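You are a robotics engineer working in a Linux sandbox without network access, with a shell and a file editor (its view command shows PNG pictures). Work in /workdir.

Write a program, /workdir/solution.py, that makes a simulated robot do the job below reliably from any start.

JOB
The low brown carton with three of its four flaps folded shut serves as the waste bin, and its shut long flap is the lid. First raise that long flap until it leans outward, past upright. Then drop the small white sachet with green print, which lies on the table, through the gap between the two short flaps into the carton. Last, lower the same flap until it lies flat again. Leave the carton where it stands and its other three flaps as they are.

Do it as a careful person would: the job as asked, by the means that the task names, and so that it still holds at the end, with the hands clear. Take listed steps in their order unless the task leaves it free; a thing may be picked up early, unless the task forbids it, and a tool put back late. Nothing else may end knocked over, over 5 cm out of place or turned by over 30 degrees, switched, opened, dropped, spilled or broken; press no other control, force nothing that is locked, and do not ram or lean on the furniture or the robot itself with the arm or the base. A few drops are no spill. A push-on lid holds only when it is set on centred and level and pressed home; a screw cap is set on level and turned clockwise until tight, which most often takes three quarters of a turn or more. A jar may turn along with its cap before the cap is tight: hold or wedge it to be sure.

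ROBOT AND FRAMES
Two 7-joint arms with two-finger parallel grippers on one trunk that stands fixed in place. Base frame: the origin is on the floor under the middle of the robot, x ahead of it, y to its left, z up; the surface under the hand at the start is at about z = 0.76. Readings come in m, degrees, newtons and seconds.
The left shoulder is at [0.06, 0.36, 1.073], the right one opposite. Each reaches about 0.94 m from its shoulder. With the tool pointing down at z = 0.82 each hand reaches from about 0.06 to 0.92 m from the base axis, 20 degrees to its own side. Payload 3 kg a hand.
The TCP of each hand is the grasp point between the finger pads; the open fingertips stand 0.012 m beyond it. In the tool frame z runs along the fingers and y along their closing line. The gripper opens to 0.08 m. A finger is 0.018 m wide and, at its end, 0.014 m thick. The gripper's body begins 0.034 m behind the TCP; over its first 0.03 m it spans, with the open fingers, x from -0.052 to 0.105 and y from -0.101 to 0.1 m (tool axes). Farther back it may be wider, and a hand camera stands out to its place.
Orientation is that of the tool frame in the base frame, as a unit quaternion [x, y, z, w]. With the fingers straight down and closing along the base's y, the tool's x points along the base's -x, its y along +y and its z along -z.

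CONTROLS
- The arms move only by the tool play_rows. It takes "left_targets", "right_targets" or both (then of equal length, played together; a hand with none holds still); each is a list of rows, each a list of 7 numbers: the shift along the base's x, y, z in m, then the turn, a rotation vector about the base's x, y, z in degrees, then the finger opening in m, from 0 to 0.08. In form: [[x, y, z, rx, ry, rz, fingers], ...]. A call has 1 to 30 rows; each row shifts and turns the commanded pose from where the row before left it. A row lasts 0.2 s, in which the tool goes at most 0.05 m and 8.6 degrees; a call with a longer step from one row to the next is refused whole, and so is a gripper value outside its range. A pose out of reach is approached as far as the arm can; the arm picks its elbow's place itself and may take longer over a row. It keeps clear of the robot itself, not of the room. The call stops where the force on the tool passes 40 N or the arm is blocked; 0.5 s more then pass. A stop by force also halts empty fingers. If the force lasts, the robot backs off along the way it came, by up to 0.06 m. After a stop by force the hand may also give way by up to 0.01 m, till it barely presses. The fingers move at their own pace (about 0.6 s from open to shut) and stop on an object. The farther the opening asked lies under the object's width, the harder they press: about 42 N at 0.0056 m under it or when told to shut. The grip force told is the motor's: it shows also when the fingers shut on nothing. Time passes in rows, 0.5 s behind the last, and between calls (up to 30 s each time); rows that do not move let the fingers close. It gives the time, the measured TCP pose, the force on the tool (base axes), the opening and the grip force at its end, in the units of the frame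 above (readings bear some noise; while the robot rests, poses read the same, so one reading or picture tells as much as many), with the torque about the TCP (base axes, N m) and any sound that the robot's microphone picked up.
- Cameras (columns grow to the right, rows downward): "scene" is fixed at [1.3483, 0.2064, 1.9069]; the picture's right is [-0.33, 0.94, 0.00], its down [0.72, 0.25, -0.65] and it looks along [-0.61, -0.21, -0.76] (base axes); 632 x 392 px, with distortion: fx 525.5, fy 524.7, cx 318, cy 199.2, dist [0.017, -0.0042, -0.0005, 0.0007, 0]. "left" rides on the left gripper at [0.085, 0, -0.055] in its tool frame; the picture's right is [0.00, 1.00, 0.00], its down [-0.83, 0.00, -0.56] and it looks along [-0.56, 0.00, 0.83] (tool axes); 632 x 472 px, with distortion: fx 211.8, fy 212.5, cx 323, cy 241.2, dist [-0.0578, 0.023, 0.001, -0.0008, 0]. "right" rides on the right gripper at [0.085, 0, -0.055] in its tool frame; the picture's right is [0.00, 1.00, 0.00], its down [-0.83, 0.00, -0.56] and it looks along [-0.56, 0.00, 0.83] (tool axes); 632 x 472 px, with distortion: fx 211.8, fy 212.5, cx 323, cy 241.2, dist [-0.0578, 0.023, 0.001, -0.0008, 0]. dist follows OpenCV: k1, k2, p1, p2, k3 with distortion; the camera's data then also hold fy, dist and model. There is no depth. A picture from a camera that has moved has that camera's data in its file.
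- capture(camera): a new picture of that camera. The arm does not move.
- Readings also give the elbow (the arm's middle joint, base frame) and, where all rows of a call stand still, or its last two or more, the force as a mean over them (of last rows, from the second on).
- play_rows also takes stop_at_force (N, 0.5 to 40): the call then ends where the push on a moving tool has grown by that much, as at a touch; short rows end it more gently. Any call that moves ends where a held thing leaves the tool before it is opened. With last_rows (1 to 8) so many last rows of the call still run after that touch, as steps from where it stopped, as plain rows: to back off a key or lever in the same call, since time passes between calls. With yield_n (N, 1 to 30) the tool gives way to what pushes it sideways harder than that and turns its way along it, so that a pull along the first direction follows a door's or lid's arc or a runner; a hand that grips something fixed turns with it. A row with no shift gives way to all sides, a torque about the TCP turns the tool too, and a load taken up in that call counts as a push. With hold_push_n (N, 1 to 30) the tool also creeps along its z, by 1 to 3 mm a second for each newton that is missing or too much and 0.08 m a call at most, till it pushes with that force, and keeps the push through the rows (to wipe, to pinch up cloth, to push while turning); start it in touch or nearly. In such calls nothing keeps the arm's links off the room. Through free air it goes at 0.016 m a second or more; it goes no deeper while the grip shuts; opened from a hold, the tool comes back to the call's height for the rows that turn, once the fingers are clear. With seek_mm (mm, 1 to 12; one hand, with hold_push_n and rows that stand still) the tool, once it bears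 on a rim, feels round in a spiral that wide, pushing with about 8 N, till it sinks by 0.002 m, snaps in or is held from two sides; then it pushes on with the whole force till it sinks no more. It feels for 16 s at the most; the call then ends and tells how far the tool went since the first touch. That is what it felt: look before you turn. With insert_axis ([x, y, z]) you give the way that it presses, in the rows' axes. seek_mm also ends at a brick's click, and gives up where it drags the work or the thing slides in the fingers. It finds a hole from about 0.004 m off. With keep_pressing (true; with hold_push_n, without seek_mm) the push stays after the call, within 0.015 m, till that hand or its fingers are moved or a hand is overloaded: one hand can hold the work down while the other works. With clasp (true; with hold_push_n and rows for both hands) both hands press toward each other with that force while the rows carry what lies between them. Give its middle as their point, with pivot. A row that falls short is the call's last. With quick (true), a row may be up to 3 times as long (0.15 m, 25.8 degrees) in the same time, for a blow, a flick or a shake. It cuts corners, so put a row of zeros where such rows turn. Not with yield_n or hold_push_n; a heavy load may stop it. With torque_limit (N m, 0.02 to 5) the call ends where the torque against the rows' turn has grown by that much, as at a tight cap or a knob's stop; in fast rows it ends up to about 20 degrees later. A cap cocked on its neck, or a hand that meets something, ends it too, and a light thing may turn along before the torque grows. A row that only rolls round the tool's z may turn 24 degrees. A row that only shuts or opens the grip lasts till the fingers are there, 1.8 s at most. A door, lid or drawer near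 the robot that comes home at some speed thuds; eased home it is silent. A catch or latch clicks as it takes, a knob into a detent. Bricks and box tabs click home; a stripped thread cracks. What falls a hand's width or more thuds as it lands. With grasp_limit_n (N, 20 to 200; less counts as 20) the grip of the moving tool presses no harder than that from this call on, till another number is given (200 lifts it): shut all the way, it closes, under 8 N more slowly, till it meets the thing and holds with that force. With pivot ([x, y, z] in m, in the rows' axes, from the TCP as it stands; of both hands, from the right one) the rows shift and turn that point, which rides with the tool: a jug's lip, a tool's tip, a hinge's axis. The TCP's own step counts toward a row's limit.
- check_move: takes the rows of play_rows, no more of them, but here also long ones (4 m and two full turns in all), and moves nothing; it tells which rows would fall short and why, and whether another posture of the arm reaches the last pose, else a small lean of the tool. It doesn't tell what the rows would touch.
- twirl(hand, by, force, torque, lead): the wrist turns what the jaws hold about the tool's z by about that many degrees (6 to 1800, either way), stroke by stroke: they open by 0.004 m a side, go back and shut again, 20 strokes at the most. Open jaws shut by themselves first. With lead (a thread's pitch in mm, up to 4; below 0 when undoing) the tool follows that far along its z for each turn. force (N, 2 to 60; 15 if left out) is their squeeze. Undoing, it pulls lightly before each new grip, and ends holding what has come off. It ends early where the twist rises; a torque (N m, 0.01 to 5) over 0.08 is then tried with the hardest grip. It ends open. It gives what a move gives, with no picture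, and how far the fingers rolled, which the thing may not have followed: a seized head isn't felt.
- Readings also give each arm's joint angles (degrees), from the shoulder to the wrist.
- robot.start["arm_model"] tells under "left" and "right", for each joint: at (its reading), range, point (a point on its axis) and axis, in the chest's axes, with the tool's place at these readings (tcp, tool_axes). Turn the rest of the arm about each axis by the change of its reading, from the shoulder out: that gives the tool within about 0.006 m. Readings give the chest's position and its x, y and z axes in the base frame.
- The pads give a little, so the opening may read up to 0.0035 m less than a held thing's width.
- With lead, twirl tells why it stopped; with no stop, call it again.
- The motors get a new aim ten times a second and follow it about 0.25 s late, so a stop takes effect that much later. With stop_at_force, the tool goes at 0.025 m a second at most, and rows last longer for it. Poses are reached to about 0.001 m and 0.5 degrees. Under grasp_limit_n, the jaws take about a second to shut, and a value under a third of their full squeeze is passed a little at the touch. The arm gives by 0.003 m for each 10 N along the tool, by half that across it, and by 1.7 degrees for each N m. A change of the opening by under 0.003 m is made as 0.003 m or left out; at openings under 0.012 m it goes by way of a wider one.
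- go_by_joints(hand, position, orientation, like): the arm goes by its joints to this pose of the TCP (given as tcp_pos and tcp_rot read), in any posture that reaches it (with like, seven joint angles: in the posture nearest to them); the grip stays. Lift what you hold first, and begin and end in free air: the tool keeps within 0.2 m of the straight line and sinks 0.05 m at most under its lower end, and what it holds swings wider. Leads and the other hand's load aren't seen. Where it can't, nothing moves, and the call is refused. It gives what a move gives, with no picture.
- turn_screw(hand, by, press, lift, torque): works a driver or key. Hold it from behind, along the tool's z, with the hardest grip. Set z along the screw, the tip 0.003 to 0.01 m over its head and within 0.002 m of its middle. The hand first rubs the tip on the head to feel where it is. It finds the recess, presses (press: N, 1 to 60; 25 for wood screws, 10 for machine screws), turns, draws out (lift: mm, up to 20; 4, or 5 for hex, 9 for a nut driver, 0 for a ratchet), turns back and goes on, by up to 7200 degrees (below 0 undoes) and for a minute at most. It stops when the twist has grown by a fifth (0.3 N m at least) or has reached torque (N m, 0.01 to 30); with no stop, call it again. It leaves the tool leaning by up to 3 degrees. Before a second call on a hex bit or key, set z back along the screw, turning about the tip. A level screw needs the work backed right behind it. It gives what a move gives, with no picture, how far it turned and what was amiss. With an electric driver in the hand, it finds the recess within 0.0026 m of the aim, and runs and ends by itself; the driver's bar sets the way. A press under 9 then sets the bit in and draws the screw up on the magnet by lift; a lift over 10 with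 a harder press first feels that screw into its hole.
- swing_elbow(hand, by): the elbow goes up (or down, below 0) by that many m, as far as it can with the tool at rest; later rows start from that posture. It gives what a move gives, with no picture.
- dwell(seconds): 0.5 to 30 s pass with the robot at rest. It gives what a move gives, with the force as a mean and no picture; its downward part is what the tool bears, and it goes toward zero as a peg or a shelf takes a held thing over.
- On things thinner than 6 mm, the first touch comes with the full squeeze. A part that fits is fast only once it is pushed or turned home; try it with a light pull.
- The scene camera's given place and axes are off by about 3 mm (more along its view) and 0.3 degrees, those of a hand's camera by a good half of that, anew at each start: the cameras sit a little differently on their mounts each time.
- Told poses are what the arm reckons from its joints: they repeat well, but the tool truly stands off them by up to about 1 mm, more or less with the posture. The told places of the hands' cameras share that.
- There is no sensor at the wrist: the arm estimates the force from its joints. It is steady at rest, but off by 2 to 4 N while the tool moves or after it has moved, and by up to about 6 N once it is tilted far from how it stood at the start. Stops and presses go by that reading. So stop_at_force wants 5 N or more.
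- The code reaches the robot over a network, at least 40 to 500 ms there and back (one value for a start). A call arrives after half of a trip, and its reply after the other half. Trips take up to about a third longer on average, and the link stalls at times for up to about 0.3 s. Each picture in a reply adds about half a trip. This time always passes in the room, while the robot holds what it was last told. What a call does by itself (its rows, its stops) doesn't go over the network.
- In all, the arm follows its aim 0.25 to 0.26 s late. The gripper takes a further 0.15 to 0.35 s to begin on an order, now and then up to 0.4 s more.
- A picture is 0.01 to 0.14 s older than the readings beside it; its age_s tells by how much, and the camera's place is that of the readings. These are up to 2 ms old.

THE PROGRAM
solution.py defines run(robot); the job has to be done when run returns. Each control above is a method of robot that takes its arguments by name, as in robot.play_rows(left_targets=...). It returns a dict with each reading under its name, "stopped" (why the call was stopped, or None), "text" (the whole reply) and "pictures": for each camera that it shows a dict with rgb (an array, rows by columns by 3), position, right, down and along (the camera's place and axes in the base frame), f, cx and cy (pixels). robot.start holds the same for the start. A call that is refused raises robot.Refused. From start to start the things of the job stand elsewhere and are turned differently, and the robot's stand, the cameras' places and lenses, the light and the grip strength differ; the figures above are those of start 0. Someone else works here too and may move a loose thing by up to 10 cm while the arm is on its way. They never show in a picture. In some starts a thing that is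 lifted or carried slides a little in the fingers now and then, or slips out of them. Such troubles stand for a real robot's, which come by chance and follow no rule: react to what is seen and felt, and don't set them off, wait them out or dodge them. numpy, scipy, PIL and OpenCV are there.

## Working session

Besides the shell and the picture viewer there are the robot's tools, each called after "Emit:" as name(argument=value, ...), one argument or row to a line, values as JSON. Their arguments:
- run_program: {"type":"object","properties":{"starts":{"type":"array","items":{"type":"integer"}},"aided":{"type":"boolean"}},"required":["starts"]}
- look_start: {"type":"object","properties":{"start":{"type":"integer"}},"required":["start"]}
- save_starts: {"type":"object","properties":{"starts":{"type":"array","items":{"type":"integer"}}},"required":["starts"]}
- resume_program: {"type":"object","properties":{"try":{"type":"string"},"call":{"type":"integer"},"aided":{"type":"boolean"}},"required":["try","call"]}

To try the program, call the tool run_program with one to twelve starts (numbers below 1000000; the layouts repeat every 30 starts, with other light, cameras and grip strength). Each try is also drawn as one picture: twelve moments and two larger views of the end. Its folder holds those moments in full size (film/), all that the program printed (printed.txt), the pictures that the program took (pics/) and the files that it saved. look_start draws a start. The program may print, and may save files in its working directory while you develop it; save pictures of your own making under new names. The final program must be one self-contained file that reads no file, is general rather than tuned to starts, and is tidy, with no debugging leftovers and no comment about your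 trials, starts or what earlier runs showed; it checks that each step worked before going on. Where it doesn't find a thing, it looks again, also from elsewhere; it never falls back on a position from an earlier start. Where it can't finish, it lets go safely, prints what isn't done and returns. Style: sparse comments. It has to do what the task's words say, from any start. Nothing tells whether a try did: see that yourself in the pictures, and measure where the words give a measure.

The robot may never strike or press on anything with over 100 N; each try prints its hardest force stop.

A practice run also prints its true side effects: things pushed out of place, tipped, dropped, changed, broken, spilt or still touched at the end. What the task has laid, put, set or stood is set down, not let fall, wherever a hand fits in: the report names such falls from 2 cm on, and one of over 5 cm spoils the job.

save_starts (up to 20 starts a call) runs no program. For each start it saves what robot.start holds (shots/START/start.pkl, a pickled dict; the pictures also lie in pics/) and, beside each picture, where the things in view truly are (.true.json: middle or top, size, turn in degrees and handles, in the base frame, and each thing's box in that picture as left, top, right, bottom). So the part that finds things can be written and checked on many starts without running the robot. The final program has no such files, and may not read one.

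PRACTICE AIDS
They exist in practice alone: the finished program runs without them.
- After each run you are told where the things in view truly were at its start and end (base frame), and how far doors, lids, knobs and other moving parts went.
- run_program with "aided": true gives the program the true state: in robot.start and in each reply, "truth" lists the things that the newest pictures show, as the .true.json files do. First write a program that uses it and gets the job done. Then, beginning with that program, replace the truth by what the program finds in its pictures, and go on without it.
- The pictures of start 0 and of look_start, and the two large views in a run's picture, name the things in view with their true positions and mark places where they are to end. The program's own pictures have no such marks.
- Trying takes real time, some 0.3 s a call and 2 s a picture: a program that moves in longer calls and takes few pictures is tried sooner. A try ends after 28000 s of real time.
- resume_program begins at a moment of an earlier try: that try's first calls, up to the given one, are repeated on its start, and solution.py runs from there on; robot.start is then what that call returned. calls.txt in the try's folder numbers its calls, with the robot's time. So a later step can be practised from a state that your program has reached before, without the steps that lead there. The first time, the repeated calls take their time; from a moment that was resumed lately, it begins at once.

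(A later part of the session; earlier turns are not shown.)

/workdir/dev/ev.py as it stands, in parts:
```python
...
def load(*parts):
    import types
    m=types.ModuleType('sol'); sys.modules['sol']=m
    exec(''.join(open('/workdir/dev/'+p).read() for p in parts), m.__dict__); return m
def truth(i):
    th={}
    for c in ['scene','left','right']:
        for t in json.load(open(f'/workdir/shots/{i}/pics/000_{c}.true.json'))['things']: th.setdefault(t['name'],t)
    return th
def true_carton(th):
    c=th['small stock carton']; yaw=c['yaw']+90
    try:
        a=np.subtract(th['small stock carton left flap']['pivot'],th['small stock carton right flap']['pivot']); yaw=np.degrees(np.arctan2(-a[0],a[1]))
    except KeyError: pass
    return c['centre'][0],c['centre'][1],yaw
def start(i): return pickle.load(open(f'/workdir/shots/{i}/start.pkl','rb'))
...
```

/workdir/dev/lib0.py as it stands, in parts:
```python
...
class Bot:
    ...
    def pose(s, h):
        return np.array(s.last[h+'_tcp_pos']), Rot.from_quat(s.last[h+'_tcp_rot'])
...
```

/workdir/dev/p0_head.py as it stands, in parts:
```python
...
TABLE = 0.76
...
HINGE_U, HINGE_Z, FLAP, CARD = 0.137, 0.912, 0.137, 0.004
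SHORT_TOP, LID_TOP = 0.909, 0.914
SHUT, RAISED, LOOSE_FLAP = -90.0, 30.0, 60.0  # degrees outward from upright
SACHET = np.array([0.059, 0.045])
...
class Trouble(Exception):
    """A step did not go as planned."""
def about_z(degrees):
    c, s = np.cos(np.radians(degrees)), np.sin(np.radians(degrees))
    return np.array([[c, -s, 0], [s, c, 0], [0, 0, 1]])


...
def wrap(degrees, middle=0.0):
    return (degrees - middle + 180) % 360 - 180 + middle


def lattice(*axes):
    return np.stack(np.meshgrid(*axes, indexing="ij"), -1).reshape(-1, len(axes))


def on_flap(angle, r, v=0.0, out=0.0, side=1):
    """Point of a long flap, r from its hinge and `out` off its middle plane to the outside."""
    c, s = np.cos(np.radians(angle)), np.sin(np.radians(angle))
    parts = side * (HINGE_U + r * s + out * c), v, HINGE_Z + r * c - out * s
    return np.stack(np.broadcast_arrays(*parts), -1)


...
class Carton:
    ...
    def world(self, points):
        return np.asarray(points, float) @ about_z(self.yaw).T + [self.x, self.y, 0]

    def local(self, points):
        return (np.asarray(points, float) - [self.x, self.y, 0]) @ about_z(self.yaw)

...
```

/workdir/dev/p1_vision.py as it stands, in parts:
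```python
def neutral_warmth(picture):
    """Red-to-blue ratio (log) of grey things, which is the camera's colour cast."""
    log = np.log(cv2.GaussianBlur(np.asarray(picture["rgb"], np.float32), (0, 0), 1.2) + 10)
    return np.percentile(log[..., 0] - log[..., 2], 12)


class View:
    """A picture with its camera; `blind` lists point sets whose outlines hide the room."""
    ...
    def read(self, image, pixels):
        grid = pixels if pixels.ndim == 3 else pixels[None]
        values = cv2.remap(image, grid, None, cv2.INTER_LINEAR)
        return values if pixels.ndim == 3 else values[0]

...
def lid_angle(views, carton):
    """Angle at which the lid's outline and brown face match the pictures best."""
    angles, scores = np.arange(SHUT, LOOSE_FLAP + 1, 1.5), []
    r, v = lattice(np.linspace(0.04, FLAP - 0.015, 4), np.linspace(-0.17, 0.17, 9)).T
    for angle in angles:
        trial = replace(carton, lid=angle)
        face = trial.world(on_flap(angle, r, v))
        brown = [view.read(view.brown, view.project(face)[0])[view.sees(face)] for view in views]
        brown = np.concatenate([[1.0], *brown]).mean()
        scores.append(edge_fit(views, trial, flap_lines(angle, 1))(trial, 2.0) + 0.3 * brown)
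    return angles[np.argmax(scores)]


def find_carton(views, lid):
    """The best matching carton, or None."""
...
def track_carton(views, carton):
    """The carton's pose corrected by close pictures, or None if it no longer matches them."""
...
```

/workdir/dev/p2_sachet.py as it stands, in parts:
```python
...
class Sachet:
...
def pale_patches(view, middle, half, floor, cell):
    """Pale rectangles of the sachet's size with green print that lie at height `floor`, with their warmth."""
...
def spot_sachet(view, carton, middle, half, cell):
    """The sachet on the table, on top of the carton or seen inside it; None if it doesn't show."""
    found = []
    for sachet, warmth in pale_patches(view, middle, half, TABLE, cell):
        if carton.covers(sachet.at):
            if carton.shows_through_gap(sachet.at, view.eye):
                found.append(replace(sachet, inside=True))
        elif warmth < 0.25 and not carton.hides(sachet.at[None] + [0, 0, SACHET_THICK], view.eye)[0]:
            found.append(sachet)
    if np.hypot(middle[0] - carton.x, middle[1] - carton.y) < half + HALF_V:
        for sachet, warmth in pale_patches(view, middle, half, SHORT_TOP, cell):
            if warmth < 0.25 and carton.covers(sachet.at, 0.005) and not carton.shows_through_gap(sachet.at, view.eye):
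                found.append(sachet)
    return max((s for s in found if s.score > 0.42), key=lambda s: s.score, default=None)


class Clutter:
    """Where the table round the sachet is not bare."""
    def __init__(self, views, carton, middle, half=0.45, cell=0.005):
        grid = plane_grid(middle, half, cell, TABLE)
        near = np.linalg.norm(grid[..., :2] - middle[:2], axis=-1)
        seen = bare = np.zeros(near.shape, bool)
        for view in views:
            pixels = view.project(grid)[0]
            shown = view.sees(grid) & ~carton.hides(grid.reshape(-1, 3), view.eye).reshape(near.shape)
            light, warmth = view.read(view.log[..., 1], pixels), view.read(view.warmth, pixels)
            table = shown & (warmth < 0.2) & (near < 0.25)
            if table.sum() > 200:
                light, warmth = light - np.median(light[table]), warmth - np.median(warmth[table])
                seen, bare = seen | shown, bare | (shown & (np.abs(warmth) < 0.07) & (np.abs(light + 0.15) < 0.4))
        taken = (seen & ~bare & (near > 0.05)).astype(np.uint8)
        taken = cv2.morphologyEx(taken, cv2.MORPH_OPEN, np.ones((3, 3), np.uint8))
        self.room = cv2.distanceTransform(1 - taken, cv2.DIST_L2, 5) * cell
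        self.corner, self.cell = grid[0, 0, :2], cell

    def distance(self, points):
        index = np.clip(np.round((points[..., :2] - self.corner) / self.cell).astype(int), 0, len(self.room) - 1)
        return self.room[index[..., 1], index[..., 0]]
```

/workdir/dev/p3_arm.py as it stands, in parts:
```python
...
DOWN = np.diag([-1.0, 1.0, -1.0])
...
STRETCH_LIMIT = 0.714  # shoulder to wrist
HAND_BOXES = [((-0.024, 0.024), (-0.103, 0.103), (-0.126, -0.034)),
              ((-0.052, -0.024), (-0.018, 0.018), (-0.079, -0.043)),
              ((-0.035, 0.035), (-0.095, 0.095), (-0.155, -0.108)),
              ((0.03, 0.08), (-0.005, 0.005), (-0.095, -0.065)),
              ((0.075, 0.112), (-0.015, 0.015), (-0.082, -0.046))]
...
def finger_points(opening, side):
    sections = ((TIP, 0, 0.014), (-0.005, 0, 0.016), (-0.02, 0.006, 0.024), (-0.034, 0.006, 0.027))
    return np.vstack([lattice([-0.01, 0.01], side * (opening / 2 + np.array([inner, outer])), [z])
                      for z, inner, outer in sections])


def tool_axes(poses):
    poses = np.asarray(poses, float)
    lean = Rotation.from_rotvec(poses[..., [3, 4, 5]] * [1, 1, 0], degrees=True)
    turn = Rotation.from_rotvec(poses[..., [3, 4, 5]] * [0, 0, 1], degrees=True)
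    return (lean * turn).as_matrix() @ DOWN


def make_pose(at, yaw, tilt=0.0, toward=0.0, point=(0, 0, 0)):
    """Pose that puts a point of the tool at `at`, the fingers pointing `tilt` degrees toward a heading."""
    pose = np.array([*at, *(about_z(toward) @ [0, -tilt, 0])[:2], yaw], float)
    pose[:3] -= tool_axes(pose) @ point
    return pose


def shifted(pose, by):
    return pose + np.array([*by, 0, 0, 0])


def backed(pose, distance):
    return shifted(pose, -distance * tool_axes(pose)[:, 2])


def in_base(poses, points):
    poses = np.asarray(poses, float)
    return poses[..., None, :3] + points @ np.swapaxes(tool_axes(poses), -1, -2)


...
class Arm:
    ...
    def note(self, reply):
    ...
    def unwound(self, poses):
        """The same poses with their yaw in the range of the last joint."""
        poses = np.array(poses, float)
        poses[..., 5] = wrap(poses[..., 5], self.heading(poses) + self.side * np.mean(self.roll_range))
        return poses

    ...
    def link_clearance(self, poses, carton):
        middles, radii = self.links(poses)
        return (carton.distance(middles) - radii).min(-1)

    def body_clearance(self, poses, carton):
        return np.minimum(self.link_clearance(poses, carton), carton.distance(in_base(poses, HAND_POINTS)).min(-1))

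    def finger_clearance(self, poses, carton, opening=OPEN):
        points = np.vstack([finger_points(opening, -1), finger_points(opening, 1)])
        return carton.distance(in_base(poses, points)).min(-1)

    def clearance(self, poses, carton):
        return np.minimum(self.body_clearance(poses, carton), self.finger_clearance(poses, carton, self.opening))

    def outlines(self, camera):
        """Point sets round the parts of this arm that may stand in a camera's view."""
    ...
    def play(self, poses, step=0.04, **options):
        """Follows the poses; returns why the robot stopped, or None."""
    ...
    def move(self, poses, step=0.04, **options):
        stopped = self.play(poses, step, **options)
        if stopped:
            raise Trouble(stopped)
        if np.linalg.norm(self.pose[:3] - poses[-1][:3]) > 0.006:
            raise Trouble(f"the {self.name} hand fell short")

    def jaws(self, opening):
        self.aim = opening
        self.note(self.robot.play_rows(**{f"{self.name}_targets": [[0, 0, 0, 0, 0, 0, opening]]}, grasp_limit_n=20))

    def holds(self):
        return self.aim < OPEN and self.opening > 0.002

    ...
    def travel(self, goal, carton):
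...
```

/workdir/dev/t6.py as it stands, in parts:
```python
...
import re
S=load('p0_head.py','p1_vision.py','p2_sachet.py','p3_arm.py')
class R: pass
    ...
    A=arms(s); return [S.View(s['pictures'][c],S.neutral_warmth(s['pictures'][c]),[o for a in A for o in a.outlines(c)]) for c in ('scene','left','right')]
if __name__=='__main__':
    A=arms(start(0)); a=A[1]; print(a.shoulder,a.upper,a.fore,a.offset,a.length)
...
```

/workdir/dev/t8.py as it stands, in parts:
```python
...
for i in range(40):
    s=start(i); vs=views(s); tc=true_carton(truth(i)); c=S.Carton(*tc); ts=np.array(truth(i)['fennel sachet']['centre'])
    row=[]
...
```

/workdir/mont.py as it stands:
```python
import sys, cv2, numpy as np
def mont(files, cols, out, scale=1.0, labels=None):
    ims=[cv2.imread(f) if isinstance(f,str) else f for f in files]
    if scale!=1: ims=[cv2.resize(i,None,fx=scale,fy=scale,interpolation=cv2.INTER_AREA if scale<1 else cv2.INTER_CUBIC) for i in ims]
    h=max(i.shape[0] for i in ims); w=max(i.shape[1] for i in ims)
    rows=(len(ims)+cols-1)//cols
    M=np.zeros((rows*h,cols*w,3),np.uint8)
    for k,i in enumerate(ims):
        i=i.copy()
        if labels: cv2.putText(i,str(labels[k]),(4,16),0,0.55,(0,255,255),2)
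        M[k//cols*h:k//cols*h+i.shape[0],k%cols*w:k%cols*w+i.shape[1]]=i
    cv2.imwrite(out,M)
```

View /workdir/v/a.png

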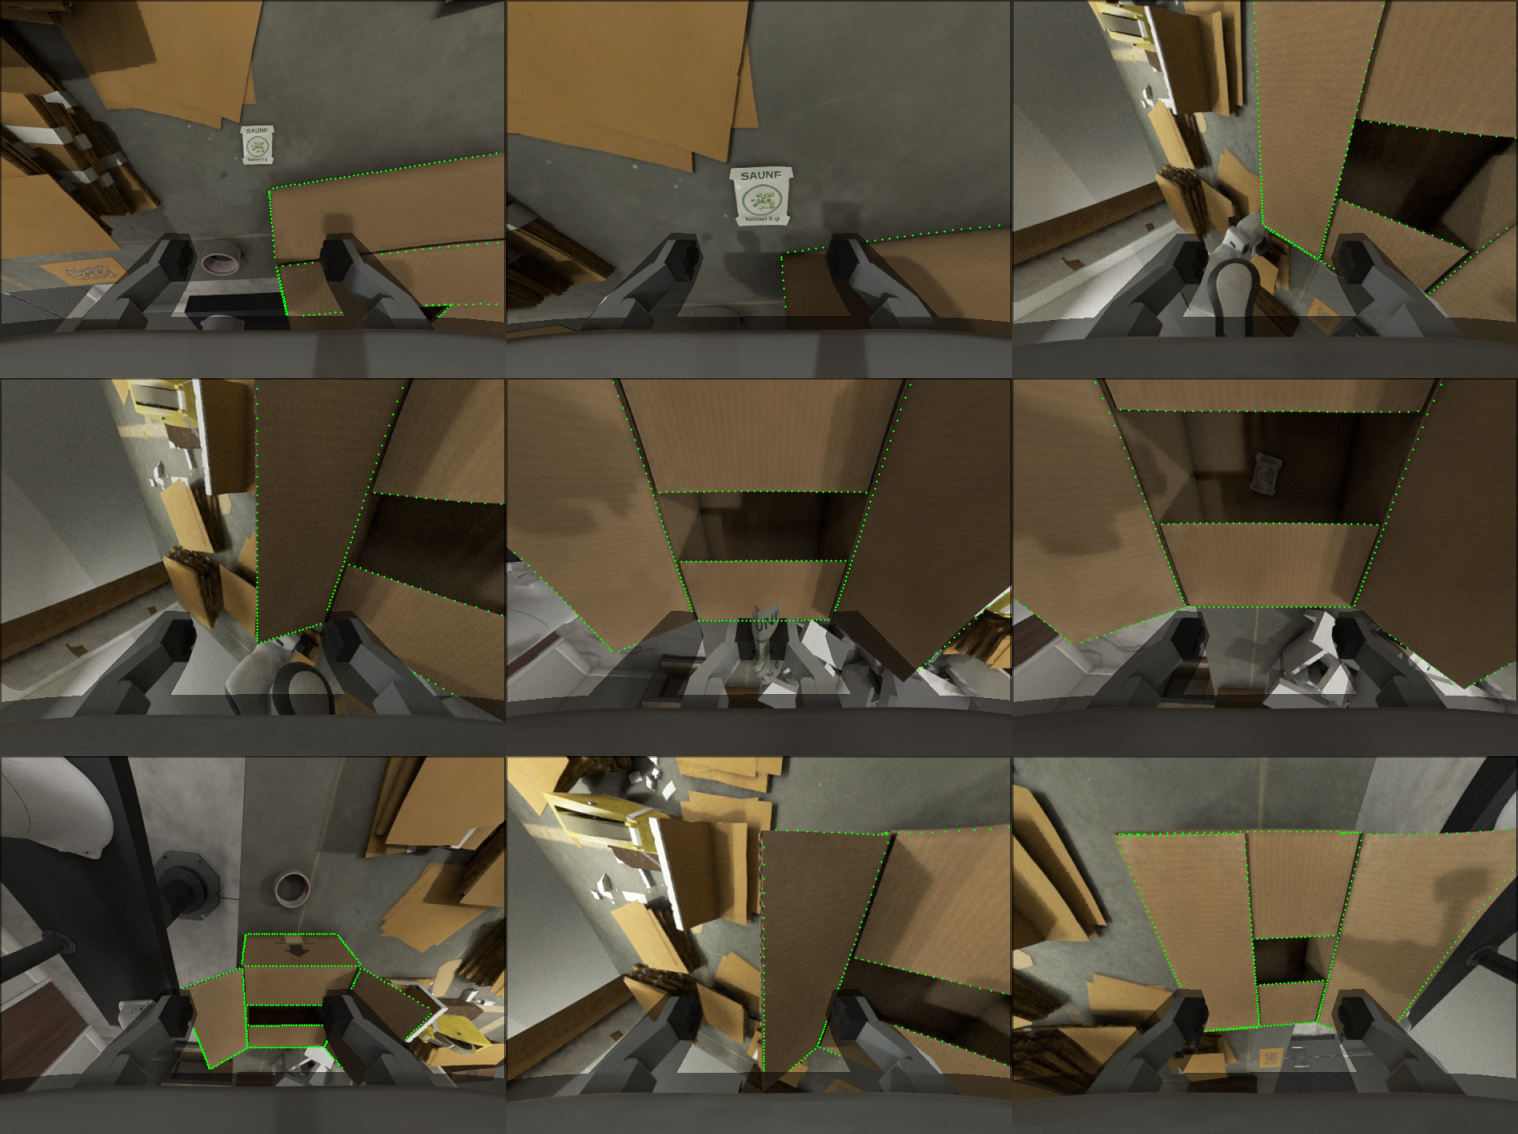

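```bash
cd /workdir/dev && python3 - <<'EOF'
s=open('p2_sachet.py').read()
s=s.replace("pale_patches(view, (carton.x, carton.y), 0.26, SHORT_TOP, max(cell, 0.002))","pale_patches(view, middle, half, SHORT_TOP, cell)")
s=s.replace("np.ones((2, 2), np.uint8)","np.ones((3, 3), np.uint8)")
open('p2_sachet.py','w').write(s)
EOF
cat > p4_plan.py <<'EOF'


def cheapest(arm, poses, cost, carton, margin, back=0.0, fingers=True):
    """(cost, pose) of the best pose that is in reach and clear, also on its way in; infinite cost if none is."""
    poses = arm.unwound(poses)
    stretch = arm.stretch(poses)
    cost = np.where(stretch < STRETCH_LIMIT, cost + np.clip((stretch - 0.68) / 0.035, 0, 1), np.inf)
    cost[arm.link_clearance(poses, carton) < margin] = np.inf
    best = np.inf, None
    for i in np.argsort(cost):
        if cost[i] >= best[0]:
            break
        way = np.array([backed(poses[i], d) for d in np.linspace(0, back, 5)])
        room = arm.body_clearance(way, carton).min()
        if fingers:
            room = min(room, arm.finger_clearance(way, carton).min())
        total = cost[i] + 2 * max(1 - room / 0.025, 0) ** 2
        if room > margin and total < best[0] and arm.stretch(way).max() < STRETCH_LIMIT:
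            best = total, poses[i]
    return best


def plan_grasp(arm, sachet, carton, clutter):
    """(cost, pose) with the open fingertips a little above the ground on both sides of the sachet."""
    poses, costs = [], []
    for quarter, skew, tilt, off in lattice(range(4), range(-20, 21, 10), range(-30, 21, 5), np.linspace(-2, 2, 5) / 3):
        yaw, lengthwise = sachet.yaw + 90 * quarter + skew, int(quarter) % 2
        at = sachet.at + about_z(yaw) @ [off * SACHET[lengthwise] / 2, 0, HOVER + 0.01 * abs(np.sin(np.radians(tilt)))]
        poses.append(make_pose(at, yaw, tilt, yaw, (0, 0, TIP)))
        costs.append(0.4 * lengthwise + abs(skew) / 30 + abs(tilt) / 35 + abs(off) + abs(wrap(yaw - arm.pose[5])) / 900)
    corners = in_base(poses, np.vstack([lattice(*box) for box in HAND_BOXES]))
    crowded = (clutter.distance(corners) < 0.01) * np.clip((TABLE + 0.11 - corners[..., 2]) / 0.05, 0, 2)
    return cheapest(arm, poses, np.array(costs) + 0.5 * crowded.max(1), carton, 0.003, back=0.14)


def plan_drop(arm, carton, held):
    """(cost, pose) that brings the point `held` of the tool into the middle of the gap."""
    poses, costs = [], []
    heading = arm.heading(carton.world([0, 0, 0]))
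    for turn, tilt, z in lattice([-90, 90], range(0, 31, 5), [0.89, 0.90, 0.91]):
        poses.append(make_pose(carton.world([0, 0, z]), carton.yaw + turn, tilt, heading, held))
        costs.append(0.5 * (turn * arm.side > 0) + tilt / 30 + 20 * (z - 0.89))
    return cheapest(arm, poses, np.array(costs), carton, 0.006, back=0.1, fingers=False)


def plan_look(arm, carton, spot):
    """(cost, pose) in which the hand's camera looks down from a spot."""
    yaws = carton.yaw + np.arange(0, 360, 90)
    poses = [make_pose(spot, yaw, -12, yaw, CAMERA) for yaw in yaws]
    return cheapest(arm, poses, np.abs(wrap(yaws - arm.pose[5])) / 180, carton, 0.015)


def plan_wait(arm, carton, clutter):
    """(cost, pose) over bare table beside the carton, out of the way of the lid and the other hand."""
    spots = carton.world(lattice(np.arange(-0.1, 0.25, 0.02), arm.side * np.arange(0.34, 0.5, 0.02), [0.98]))
    poses = [make_pose(spot, carton.yaw - arm.side * 90) for spot in spots]
    cost = 3 * np.linalg.norm(spots - arm.pose[:3], axis=1) - 20 * np.minimum(clutter.distance(spots), 0.08)
    return cheapest(arm, poses, cost, replace(carton, lid=RAISED), 0.03)


def lid_pose(arm, carton, angle, finger, gap=0.0):
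    """Pose in which the near (-1) or far (1) finger bears on the lid, or stands `gap` off it.

    While the finger leans over the lid's edge it carries that edge; beyond, its tip pushes the lid's face.
    """
    tilt = 40 if finger < 0 else np.interp(angle, [SHUT, RAISED], [-5, 23])
    v = 0 if finger < 0 else 0.1 * np.sign(carton.local(arm.shoulder)[1])
    if finger * (angle + tilt) > 0:
        at = on_flap(angle, FLAP, v, finger * CARD / 2)
        point = 0, finger * arm.side * (OPEN / 2 - gap), TIP - LID_DEPTH
    else:
        at = on_flap(angle, FLAP - LID_DEPTH, v, finger * (CARD / 2 + gap))
        point = 0, finger * arm.side * OPEN / 2, TIP
    return make_pose(carton.world(at), carton.yaw - arm.side * 90, tilt, carton.yaw, point)


def plan_swing(arm, carton, finger):
    """(cost, poses) from above the lid round its hinge: up with the near finger, down with the far one."""
    goal = RAISED if finger < 0 else SHUT + 5
    entry = lid_pose(arm, carton, carton.lid, finger, gap=0.02)
    arc = [lid_pose(arm, carton, angle, finger) for angle in np.linspace(carton.lid, goal, 13)]
    poses = arm.unwound([backed(entry, 0.1), entry, *arc])
    stretch = arm.stretch(poses).max()
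    return stretch if stretch < STRETCH_LIMIT else np.inf, poses
EOF
python3 - <<'EOF'
s=open('/workdir/dev/p3_arm.py').read()
s=s.replace("OPEN, TIP = 0.08, 0.012\n","OPEN, TIP, CAMERA = 0.08, 0.012, (0.085, 0, -0.055)\nHOVER = 0.008  # fingertips over the ground before they feel for it\nLID_DEPTH = 0.025  # how far a finger reaches past the lid's edge\n")
open('/workdir/dev/p3_arm.py','w').write(s)
EOF
cat > t9.py <<'EOF'
from ev import *
S=load('p0_head.py','p1_vision.py','p2_sachet.py','p3_arm.py','p4_plan.py')
class R: pass
def arms(s):
    r=R(); r.start=s; return [S.Arm(r,h) for h in ('left','right')]
def views(s):
    A=arms(s); return [S.View(s['pictures'][c],S.neutral_warmth(s['pictures'][c]),[o for a in A for o in a.outlines(c)]) for c in ('scene','left','right')]
def desc(a,r,sa,c):
    if r[1] is None: return '%-34s'%'--'
    p=r[1]; ax=S.tool_axes(p); tilt=-np.degrees(np.arcsin(ax[2,0])); off=(p[:3]+0.012*ax[:,2]-sa.at)@S.about_z(p[5])[:,0]
    return '%.2f y%4d t%3d o%3d c%3d s%.3f  '%(r[0],p[5],round(tilt),round(1000*off),1000*a.body_clearance(p[None],c)[0],a.stretch(p[None])[0])
if __name__=='__main__':
  for i in range(30):
    s=start(i); vs=views(s); c=S.Carton(*true_carton(truth(i))); ts=np.array(truth(i)['fennel sachet']['centre']); sa=S.Sachet(np.array([*ts[:2],0.76]),175,1)
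    L,Rr=arms(s); cl=S.Clutter(vs,c,sa.at); up=S.replace(c,lid=30); t=time.time()
    g0=S.plan_grasp(L,sa,c,cl); g1=S.plan_grasp(L,sa,up,cl); dt=time.time()-t
    d=S.plan_drop(L,up,(0,0,0))
    print('%2d'%i,np.round([c.x,c.y],2),np.round(c.local(sa.at)[:2],2),'|',desc(L,g0,sa,c),'|',desc(L,g1,sa,up),'| up',*['%.2f'%S.plan_swing(a,c,-1)[0] for a in (L,Rr)],'dn',*['%.2f'%S.plan_swing(a,up,1)[0] for a in (L,Rr)],'drop %.2f'%d[0],np.round(d[1][2:],2) if d[0]>0.6 and d[1] is not None else '','look',*['%.1f'%S.plan_look(a,up,c.world([0,0,1.05]))[0] for a in (L,Rr)],'%.1fs'%dt)
EOF
python3 t9.py
```

```text
 0 [ 0.6  -0.07] [0.22 0.19] | 1.07 y-184 t  0 o  0 c 18 s0.690   | 4.38 y  95 t-30 o 15 c  4 s0.664   | up 0.68 0.63 dn 0.64 0.62 drop 0.20  look 0.7 0.0 0.3s
 1 [ 0.62 -0.14] [0.18 0.24] | 1.93 y -95 t  5 o  0 c 18 s0.701   | 1.95 y -95 t 10 o  0 c 20 s0.697   | up inf 0.61 dn 0.71 0.60 drop 0.20  look 1.0 0.0 0.7s
 2 [ 0.59 -0.17] [0.14 0.28] | 1.07 y -95 t  0 o  0 c 28 s0.659   | 1.07 y -95 t  0 o  0 c 32 s0.659   | up inf 0.58 dn 0.71 0.56 drop 0.20  look 1.0 0.0 0.7s
 3 [ 0.62 -0.13] [0.13 0.22] | 2.52 y -95 t 20 o-15 c 18 s0.644   | 2.52 y -95 t 20 o-15 c 18 s0.644   | up inf 0.62 dn 0.70 0.61 drop 0.20  look 1.0 0.0 1.3s
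 4 [ 0.63 -0.16] [0.16 0.26] | 1.83 y -95 t  5 o  0 c 26 s0.701   | 1.83 y -95 t  5 o  0 c 26 s0.701   | up inf 0.62 dn inf 0.61 drop 0.25  look 1.0 0.0 1.4s
 5 [ 0.55 -0.07] [0.27 0.18] | 0.93 y  -4 t  0 o  0 c 17 s0.690   | --                                 | up 0.65 0.59 dn 0.60 0.57 drop 0.20  look 0.0 0.0 0.3s
 6 [ 0.59 -0.01] [0.2  0.16] | 1.62 y-184 t  0 o  0 c 11 s0.690   | --                                 | up 0.65 0.64 dn 0.63 0.61 drop 0.20  look 0.0 0.0 0.5s
 7 [ 0.55 -0.15] [0.16 0.29] | 1.07 y -95 t  0 o  0 c 36 s0.595   | 1.07 y -95 t  0 o  0 c 40 s0.595   | up 0.69 0.55 dn 0.65 0.54 drop 0.20  look 0.9 0.0 0.6s
 8 [ 0.47 -0.07] [0.28 0.22] | 0.48 y  -4 t  0 o  0 c 24 s0.642   | 2.91 y  85 t-30 o 15 c 17 s0.636   | up 0.60 0.52 dn 0.55 0.49 drop 0.20  look 0.0 0.0 0.2s
 9 [ 0.59 -0.18] [0.2  0.28] | 0.97 y   5 t  5 o-10 c 18 s0.680   | 1.78 y -94 t  0 o  0 c 27 s0.705   | up inf 0.58 dn 0.70 0.57 drop 0.20  look 1.0 0.0 0.9s
10 [ 0.53 -0.09] [0.27 0.24] | 0.82 y  -5 t  0 o-20 c 18 s0.671   | 2.19 y  85 t-30 o  0 c 25 s0.683   | up 0.65 0.56 dn 0.61 0.53 drop 0.20  look 0.0 0.0 0.3s
11 [ 0.52 -0.14] [0.26 0.3 ] | 0.47 y  -5 t 15 o  0 c 21 s0.642   | 1.34 y-195 t-25 o  0 c 23 s0.616   | up 0.68 0.54 dn 0.64 0.51 drop 0.20  look 0.4 0.0 0.5s
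12 [ 0.47 -0.12] [0.22 0.27] | 0.48 y  -5 t  0 o  0 c 24 s0.595   | 1.74 y  85 t-20 o  0 c 21 s0.589   | up 0.62 0.50 dn 0.58 0.46 drop 0.20  look 0.0 0.0 1.3s
13 [ 0.45 -0.1 ] [0.28 0.22] | 0.40 y  -5 t  0 o-10 c 20 s0.586   | 2.75 y  84 t-30 o  7 c 14 s0.592   | up 0.59 0.49 dn 0.53 0.47 drop 0.20  look 0.0 0.0 0.3s
14 [ 0.65 -0.12] [0.16 0.27] | 1.35 y -94 t  0 o  0 c 24 s0.690   | 1.36 y -94 t  0 o  0 c 26 s0.690   | up inf 0.65 dn inf 0.64 drop 0.20  look 1.0 0.0 0.9s
15 [ 0.66 -0.1 ] [0.14 0.24] | 1.75 y -95 t 15 o  0 c 18 s0.683   | 1.75 y -95 t 15 o  0 c 18 s0.683   | up inf 0.67 dn inf 0.66 drop 0.20  look 1.0 0.3 1.2s
16 [ 0.61 -0.12] [0.13 0.27] | 1.07 y -95 t  0 o  0 c 24 s0.642   | 1.07 y -95 t  0 o  0 c 28 s0.642   | up inf 0.61 dn 0.70 0.60 drop 0.20  look 1.0 0.0 0.7s
17 [0.6  0.23] [0.24 0.42] | 0.57 y  -5 t  0 o  0 c121 s0.478   | 0.57 y  -5 t  0 o  0 c107 s0.478   | up 0.55 inf dn 0.49 inf drop 0.20  look 0.2 0.8 0.2s
18 [ 0.61 -0.01] [0.18 0.16] | 2.83 y-184 t  0 o-20 c 11 s0.709   | --                                 | up 0.67 0.66 dn 0.65 0.63 drop 0.20  look 0.2 0.0 0.8s
19 [ 0.64 -0.18] [0.17 0.27] | 1.78 y -94 t  0 o  0 c 29 s0.705   | 1.78 y -94 t  0 o  0 c 30 s0.705   | up inf 0.62 dn inf 0.63 drop 0.77 [  0.9   -3.41  -3.65 -88.47] look 1.0 0.0 1.6s
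20 [ 0.62 -0.06] [0.18 0.25] | 1.21 y -95 t  0 o  0 c 18 s0.677   | 1.23 y -95 t  5 o  0 c 23 s0.675   | up 0.70 0.65 dn 0.67 0.63 drop 0.20  look 0.9 0.0 0.6s
21 [ 0.46 -0.08] [0.14 0.23] | 2.09 y -95 t 20 o -8 c 21 s0.499   | 2.09 y -95 t 20 o -8 c 21 s0.499   | up 0.60 0.50 dn 0.55 0.46 drop 0.20  look 0.0 0.0 1.9s
22 [ 0.6 -0.1] [0.2  0.19] | 2.25 y-185 t  0 o  0 c  8 s0.705   | 3.22 y -95 t 15 o -7 c  7 s0.693   | up 0.71 0.61 dn 0.67 0.60 drop 0.20  look 1.0 0.0 1.1s
23 [ 0.66 -0.07] [0.14 0.26] | 1.18 y -94 t  0 o  0 c 18 s0.677   | 1.23 y -94 t  5 o  0 c 23 s0.675   | up inf 0.68 dn 0.71 0.67 drop 0.20  look 1.0 0.5 0.7s
24 [ 0.49 -0.12] [0.27 0.3 ] | 0.43 y  -5 t 15 o  0 c 32 s0.581   | 0.90 y  -5 t 15 o  0 c 33 s0.581   | up 0.63 0.52 dn 0.58 0.50 drop 0.20  look 0.0 0.0 0.3s
25 [ 0.67 -0.15] [0.12 0.24] | 2.08 y -95 t 15 o  0 c 19 s0.695   | 2.08 y -95 t 15 o  0 c 19 s0.695   | up inf 0.66 dn inf 0.65 drop 0.75 [  0.91  -3.2   -3.84 -93.06] look 1.0 0.0 1.2s
26 [ 0.47 -0.13] [0.22 0.28] | 0.48 y  -4 t  0 o  0 c 28 s0.595   | 1.62 y -95 t  0 o  0 c 11 s0.595   | up 0.63 0.50 dn 0.58 0.47 drop 0.20  look 0.0 0.0 1.1s
27 [ 0.59 -0.03] [0.22 0.21] | 0.73 y  -4 t  0 o  0 c 17 s0.677   | 3.16 y  85 t-30 o 15 c 13 s0.677   | up 0.66 0.64 dn 0.62 0.62 drop 0.20  look 0.0 0.0 0.2s
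28 [ 0.62 -0.14] [0.18 0.29] | 1.27 y   5 t  0 o  0 c 17 s0.690   | 1.34 y -95 t  0 o  0 c 38 s0.690   | up inf 0.61 dn 0.71 0.61 drop 0.20  look 1.0 0.0 0.9s
29 [0.59 0.01] [0.2  0.19] | 1.51 y-185 t  0 o-10 c 16 s0.687   | 4.15 y  85 t-30 o 15 c  3 s0.677   | up 0.64 0.65 dn 0.62 0.62 drop 0.20  look 0.0 0.0 0.7s
```

```bash
cd /workdir/dev && cat > p5_job.py <<'EOF'


class Job:
    def __init__(self, robot):
        self.robot = robot
        self.arms = [Arm(robot, "left"), Arm(robot, "right")]
        self.neutral = {camera: neutral_warmth(picture) for camera, picture in robot.start["pictures"].items()}
        self.carton = self.sachet = self.clutter = None
        self.dropped = self.inside = False

    def view(self, camera, picture=None):
        picture = picture or self.robot.capture(camera=camera)["pictures"][camera]
        return View(picture, self.neutral[camera], [part for arm in self.arms for part in arm.outlines(camera)])

    def free_arms(self):
        return [arm for arm in self.arms if not arm.holds()]

    def best(self, plan, *args, arms=None):
        """(cost, arm, result) of the arm that does best with a planner."""
        results = [(*plan(arm, *args), arm) for arm in arms or self.free_arms()]
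        cost, result, arm = min(results, key=lambda entry: entry[0])
        return cost, arm, result

    def park(self, keep=None):
        for arm in self.free_arms():
            if arm is not keep and np.linalg.norm(arm.pose[:3] - arm.rest[:3]) > 0.01:
                arm.travel(arm.rest, self.carton)

    def go(self, arm, pose):
        self.park(keep=arm)
        arm.travel(pose, self.carton)

    def locate_carton(self, views):
        """Updates the carton's pose; tells whether it still stands where it was taken to be."""
        known = self.carton
        tracked = known and track_carton(views, known)
        found = tracked or find_carton(views, known.lid if known else SHUT)
        if not found:
            raise Trouble("the carton is not to be seen")
        self.carton = found
        return bool(tracked)

    def measure_lid(self, views):
        angle = lid_angle(views, self.carton)
        self.carton = replace(self.carton, lid=angle if angle > -80 else SHUT)

    def survey(self):
        """Looks with all cameras from the hands' rest."""
        self.park()
        views = [self.view(camera) for camera in self.neutral]
        self.locate_carton(views)
        self.measure_lid(views)
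        return views

    def first_look(self):
        views = [self.view(camera, picture) for camera, picture in self.robot.start["pictures"].items()]
        self.carton = find_carton(views, SHUT)
        for yaw, x in ((90, 0.42), (45, 0.55), (135, 0.35)):
            if self.carton:
                return
            for arm in self.arms:
                arm.move([arm.unwound(make_pose([x, arm.rest[1], 1.28], -arm.side * yaw))])
            self.carton = find_carton([self.view(camera) for camera in self.neutral], SHUT)
        if not self.carton:
            raise Trouble("the carton is not to be seen")

    def outlooks(self, inside_first):
        """Sets of pictures from one place after another, with the area that each is to search."""
        over_gap = [(0, 0, 1.05), (0, 0.05, 1.05), (0, -0.05, 1.05)]
        around = [(0, 0.33, 1.1), (0.3, 0.2, 1.1), (-0.2, 0.33, 1.1), (0, -0.33, 1.1), (0.3, -0.2, 1.1),
                  (-0.2, -0.33, 1.1), (0, 0.6, 1.1), (0, -0.6, 1.1)]
        for spot in over_gap + [None] + around if inside_first else [None] + over_gap + around:
            if spot is None:
                yield self.survey(), ((self.carton.x, self.carton.y), 0.75, 0.004)
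                continue
            spot = self.carton.world(spot)
            cost, arm, pose = self.best(plan_look, self.carton, spot)
            if cost < np.inf:
                self.go(arm, pose)
                yield [self.view(arm.name)], (spot, 0.3, 0.003)

    def find_sachet(self):
        """Searches the table, the carton's top and its inside; tells whether the sachet showed."""
        for views, area in self.outlooks(inside_first=self.dropped):
            found = [spot_sachet(view, self.carton, *area) for view in views]
            if any(found):
                self.sachet = max(filter(None, found), key=lambda sachet: sachet.score)
                self.inside = self.dropped = self.sachet.inside
                self.clutter = Clutter(views, self.carton, self.sachet.at)
                return True
        return False

    def touch(self, arm, ground):
        """Lowers the fingertips till they bear on something; returns their height over the ground expected."""
        for _ in range(2):
            arm.play([shifted(arm.pose, [0, 0, ground - arm.lowest() - 0.006])], step=0.002, stop_at_force=6)
            if arm.lowest() < ground + 0.004:
                break
        return arm.lowest() - ground

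    def swing_lid(self, finger):
        """Carries the lid round its hinge and returns the arm, still at the lid."""
        for _ in range(3):
            cost, arm, poses = self.best(plan_swing, self.carton, finger)
            if cost == np.inf:
                raise Trouble("the lid is out of reach")
            self.go(arm, poses[0])
            if self.locate_carton([self.view(arm.name), self.view("scene")]):
                poses = plan_swing(arm, self.carton, finger)[1]
                arm.move(poses[:2], step=0.012, stop_at_force=12)
                arm.move(poses[2:], step=0.012)
                return arm
        raise Trouble("the carton does not stay in place")

    def leave_lid(self, arm, angle):
        self.carton = replace(self.carton, lid=angle)
        arm.move([backed(arm.pose, 0.1)], step=0.02)
        self.measure_lid(self.survey())

    def raise_lid(self):
        self.leave_lid(self.swing_lid(-1), RAISED)
        if self.carton.lid < RAISED / 2:
            raise Trouble("the lid does not lean outward")

    def lower_lid(self):
        arm = self.swing_lid(1)
        height = self.touch(arm, LID_TOP)
        self.leave_lid(arm, SHUT)
        if height > 0.006 or self.carton.lid > SHUT:
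            raise Trouble("the lid does not lie flat")

    def close_in(self):
        """Brings a hand over the sachet, looking again till the plan holds; returns the arm and its grasp."""
        cost, arm, grasp = self.best(plan_grasp, self.sachet, self.carton, self.clutter)
        for _ in range(4):
            if cost == np.inf:
                raise Trouble("no room to take the sachet")
            self.go(arm, backed(grasp, 0.14))
            views = [self.view(arm.name), self.view("scene")]
            self.locate_carton(views)
            self.sachet = (spot_sachet(views[0], self.carton, self.sachet.at, 0.15, 0.002)
                           or spot_sachet(views[1], self.carton, self.sachet.at, 0.15, 0.004))
            if not self.sachet or self.sachet.inside:
                raise Trouble("the sachet is not where it was")
            before = grasp
            cost, grasp = plan_grasp(arm, self.sachet, self.carton, self.clutter)
            if cost < np.inf and np.all(np.abs(grasp - before) < [0.025, 0.025, 0.025, 12, 12, 25]):
                return arm, grasp
        raise Trouble("the sachet does not stay in place")

    def pick(self):
        arm, grasp = self.close_in()
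        arm.move([backed(grasp, 0.14), backed(grasp, 0.04)], step=0.02, stop_at_force=12)
        seen = spot_sachet(self.view(arm.name), self.carton, self.sachet.at, 0.15, 0.002) or self.sachet
        if np.linalg.norm(seen.at - self.sachet.at) > 0.008:
            raise Trouble("the sachet has moved")
        grasp = shifted(grasp, (seen.at - self.sachet.at) / 2)
        arm.move([backed(grasp, 0.03), grasp], step=0.01, stop_at_force=12)
        if self.touch(arm, self.sachet.at[2]) > 0.007:
            raise Trouble("something is under the fingers")
        arm.move([shifted(arm.pose, [0, 0, 0.001])])
        arm.jaws(0.0)
        arm.move([backed(grasp, 0.14)], step=0.02)
        if not arm.holds():
            raise Trouble("the sachet is not in the fingers")
        self.held = (self.sachet.at - grasp[:3]) @ tool_axes(grasp) * [1, 0, 0]
        return arm

    def hold_aside(self, arm):
        cost, pose = plan_wait(arm, self.carton, self.clutter)
        if cost == np.inf:
            raise Trouble("no room to wait with the sachet")
        self.go(arm, pose)

    def set_down(self, arm):
        self.hold_aside(arm)
        arm.move([shifted(arm.pose, [0, 0, TABLE + 0.005 - arm.lowest()])], step=0.01, stop_at_force=10)
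        arm.jaws(OPEN)
        arm.move([backed(arm.pose, 0.14)], step=0.02)

    def drop(self, arm):
        for _ in range(3):
            cost, pose = plan_drop(arm, self.carton, self.held)
            if cost == np.inf:
                raise Trouble("the gap is out of reach")
            self.go(arm, backed(pose, 0.14))
            if self.locate_carton([self.view(arm.name), self.view("scene")]):
                break
        else:
            raise Trouble("the carton does not stay in place")
        pose = plan_drop(arm, self.carton, self.held)[1]
        arm.move([backed(pose, 0.1), pose], step=0.02, stop_at_force=12)
        if not arm.holds():
            raise Trouble("the sachet is not in the fingers")
        arm.jaws(OPEN)
        self.dropped = True
        self.robot.dwell(seconds=1)
        arm.move([backed(pose, 0.12)], step=0.02)

    def deliver(self):
        """Raises the lid and drops the sachet, taking it up first where the raised lid would be in the way."""
        holder = next((arm for arm in self.arms if arm.holds()), None)
        if not holder:
            now, later = (self.best(plan_grasp, self.sachet, replace(self.carton, lid=lid), self.clutter)[0]
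                          for lid in (SHUT, max(self.carton.lid, RAISED)))
            lid_down = self.carton.lid == SHUT
            if later > now + 0.5 and (lid_down or later == np.inf):
                if not lid_down:
                    self.lower_lid()
                holder = self.pick()
        if self.carton.lid < RAISED / 2:
            if holder and self.best(plan_swing, self.carton, -1)[0] == np.inf:
                self.set_down(holder)
                self.raise_lid()
                return
            if holder:
                self.hold_aside(holder)
            self.raise_lid()
        self.drop(holder or self.pick())

    def work(self):
        if not self.carton:
            self.first_look()
        for _ in range(4):
            if len(self.free_arms()) == 2 and not self.inside and not self.find_sachet() and not self.dropped:
                raise Trouble("the sachet is not to be seen")
            if self.dropped:
                break
            self.deliver()
        else:
            raise Trouble("the sachet does not get into the carton")
        self.lower_lid()

    def recover(self):
        """Draws the hands back from whatever they were at and takes stock."""
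        for arm in self.arms:
            arm.note(self.robot.dwell(seconds=0.5))
            if arm.pose[2] < 1.1 and not arm.holds():
                arm.play([backed(arm.pose, 0.1)], step=0.02, stop_at_force=15)
            if not arm.holds() and arm.aim < OPEN:
                arm.jaws(OPEN)
        if self.carton:
            self.survey()

    def let_go(self):
        for arm in self.arms:
            if arm.holds():
                self.set_down(arm)
        if self.carton:
            self.park()


def run(robot):
    job = Job(robot)

    def attempt(*steps):
        try:
            for step in steps:
                step()
            return True
        except (Trouble, robot.Refused) as trouble:
            print("Setback:", trouble)
            return False

    if attempt(job.work) or any(attempt(job.recover, job.work) for _ in range(9)):
        if not job.inside:
            print("The sachet was let go in the gap, but could not be seen inside the carton.")
        return
    attempt(job.recover)
    attempt(job.let_go)
    print("Not done:", "the lid is not flat." if job.dropped else "the sachet is not in the carton.")
EOF
python3 - <<'EOF'
s=open('/workdir/dev/p3_arm.py').read()
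s=s.replace('''    def holds(self):''','''    def lowest(self):
        return in_base(self.pose, np.vstack([finger_points(self.opening, side) for side in (-1, 1)]))[:, 2].min()

    def holds(self):''')
open('/workdir/dev/p3_arm.py','w').write(s)
EOF
cat > tail.py <<'EOF'


# ---- development logging ----
import time as _time, traceback as _tb
np.set_printoptions(precision=3, suppress=True, linewidth=250)
_T = {}
def _truth(reply):
    for t in reply.get("truth", []) or []:
        _T[t["name"]] = t
def _state():
    if not _T: return ""
    g = lambda n, k: _T.get(n, {}).get(k)
    return f"   TRUE carton {g('small stock carton','centre')} {g('small stock carton','yaw')} lid {g('small stock carton back flap','now')} front {g('small stock carton front flap','now')} sachet {g('fennel sachet','centre')}"
class _Spy:
    def __init__(self, robot):
        self._r, self.start, self.Refused = robot, robot.start, robot.Refused
        _truth(robot.start)
    def __getattr__(self, name):
        def call(**kw):
            reply = getattr(self._r, name)(**kw)
            _truth(reply)
            if name == "play_rows":
                h = "left" if "left_targets" in kw else "right"
                print(f"   {h[0]} t{reply['clock']} n{len(kw[h+'_targets'])} {reply[h+'_tcp_pos']} F{reply[h+'_contact_force']} o{reply[h+'_opening']} J{[round(j) for j in reply[h+'_joint angles']]}", (reply["stopped"] or "")[:90])
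            return reply
        return call
def _wrap(cls, name):
    f = getattr(cls, name)
    def g(self, *a, **k):
        if name not in ("locate_carton", "measure_lid", "touch"): print(">", name)
        r = f(self, *a, **k)
        if name in ("locate_carton", "measure_lid"):
            c = self.carton; print(f"  {name} {r} {c.x:.4f} {c.y:.4f} {c.yaw:.1f} lid {c.lid}", _state())
        if name == "touch": print("  touch %.4f" % r)
        if name == "find_sachet": print("  sachet", r, self.sachet, _state())
        if name == "close_in": print("  grasp", r[0].name, r[1], self.sachet, "clear %.3f" % r[0].clearance(r[1][None], self.carton)[0], _state())
        return r
    setattr(cls, name, g)
for _n in "locate_carton measure_lid find_sachet touch raise_lid lower_lid close_in pick hold_aside set_down drop recover let_go".split():
    _wrap(Job, _n)
_run = run
def run(robot):
    _run(_Spy(robot))
    print("END", _state())
EOF
cat > build.sh <<'EOF'
#!/bin/bash
cd /workdir/dev
cat p0_head.py p1_vision.py p2_sachet.py p3_arm.py p4_plan.py p5_job.py > /workdir/solution.py
if [ "$1" != final ]; then cat tail.py >> /workdir/solution.py; fi
python3 -m py_compile /workdir/solution.py && wc -l /workdir/solution.py
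EOF
chmod +x build.sh && ./build.sh
```

```text
1022 /workdir/solution.py
```

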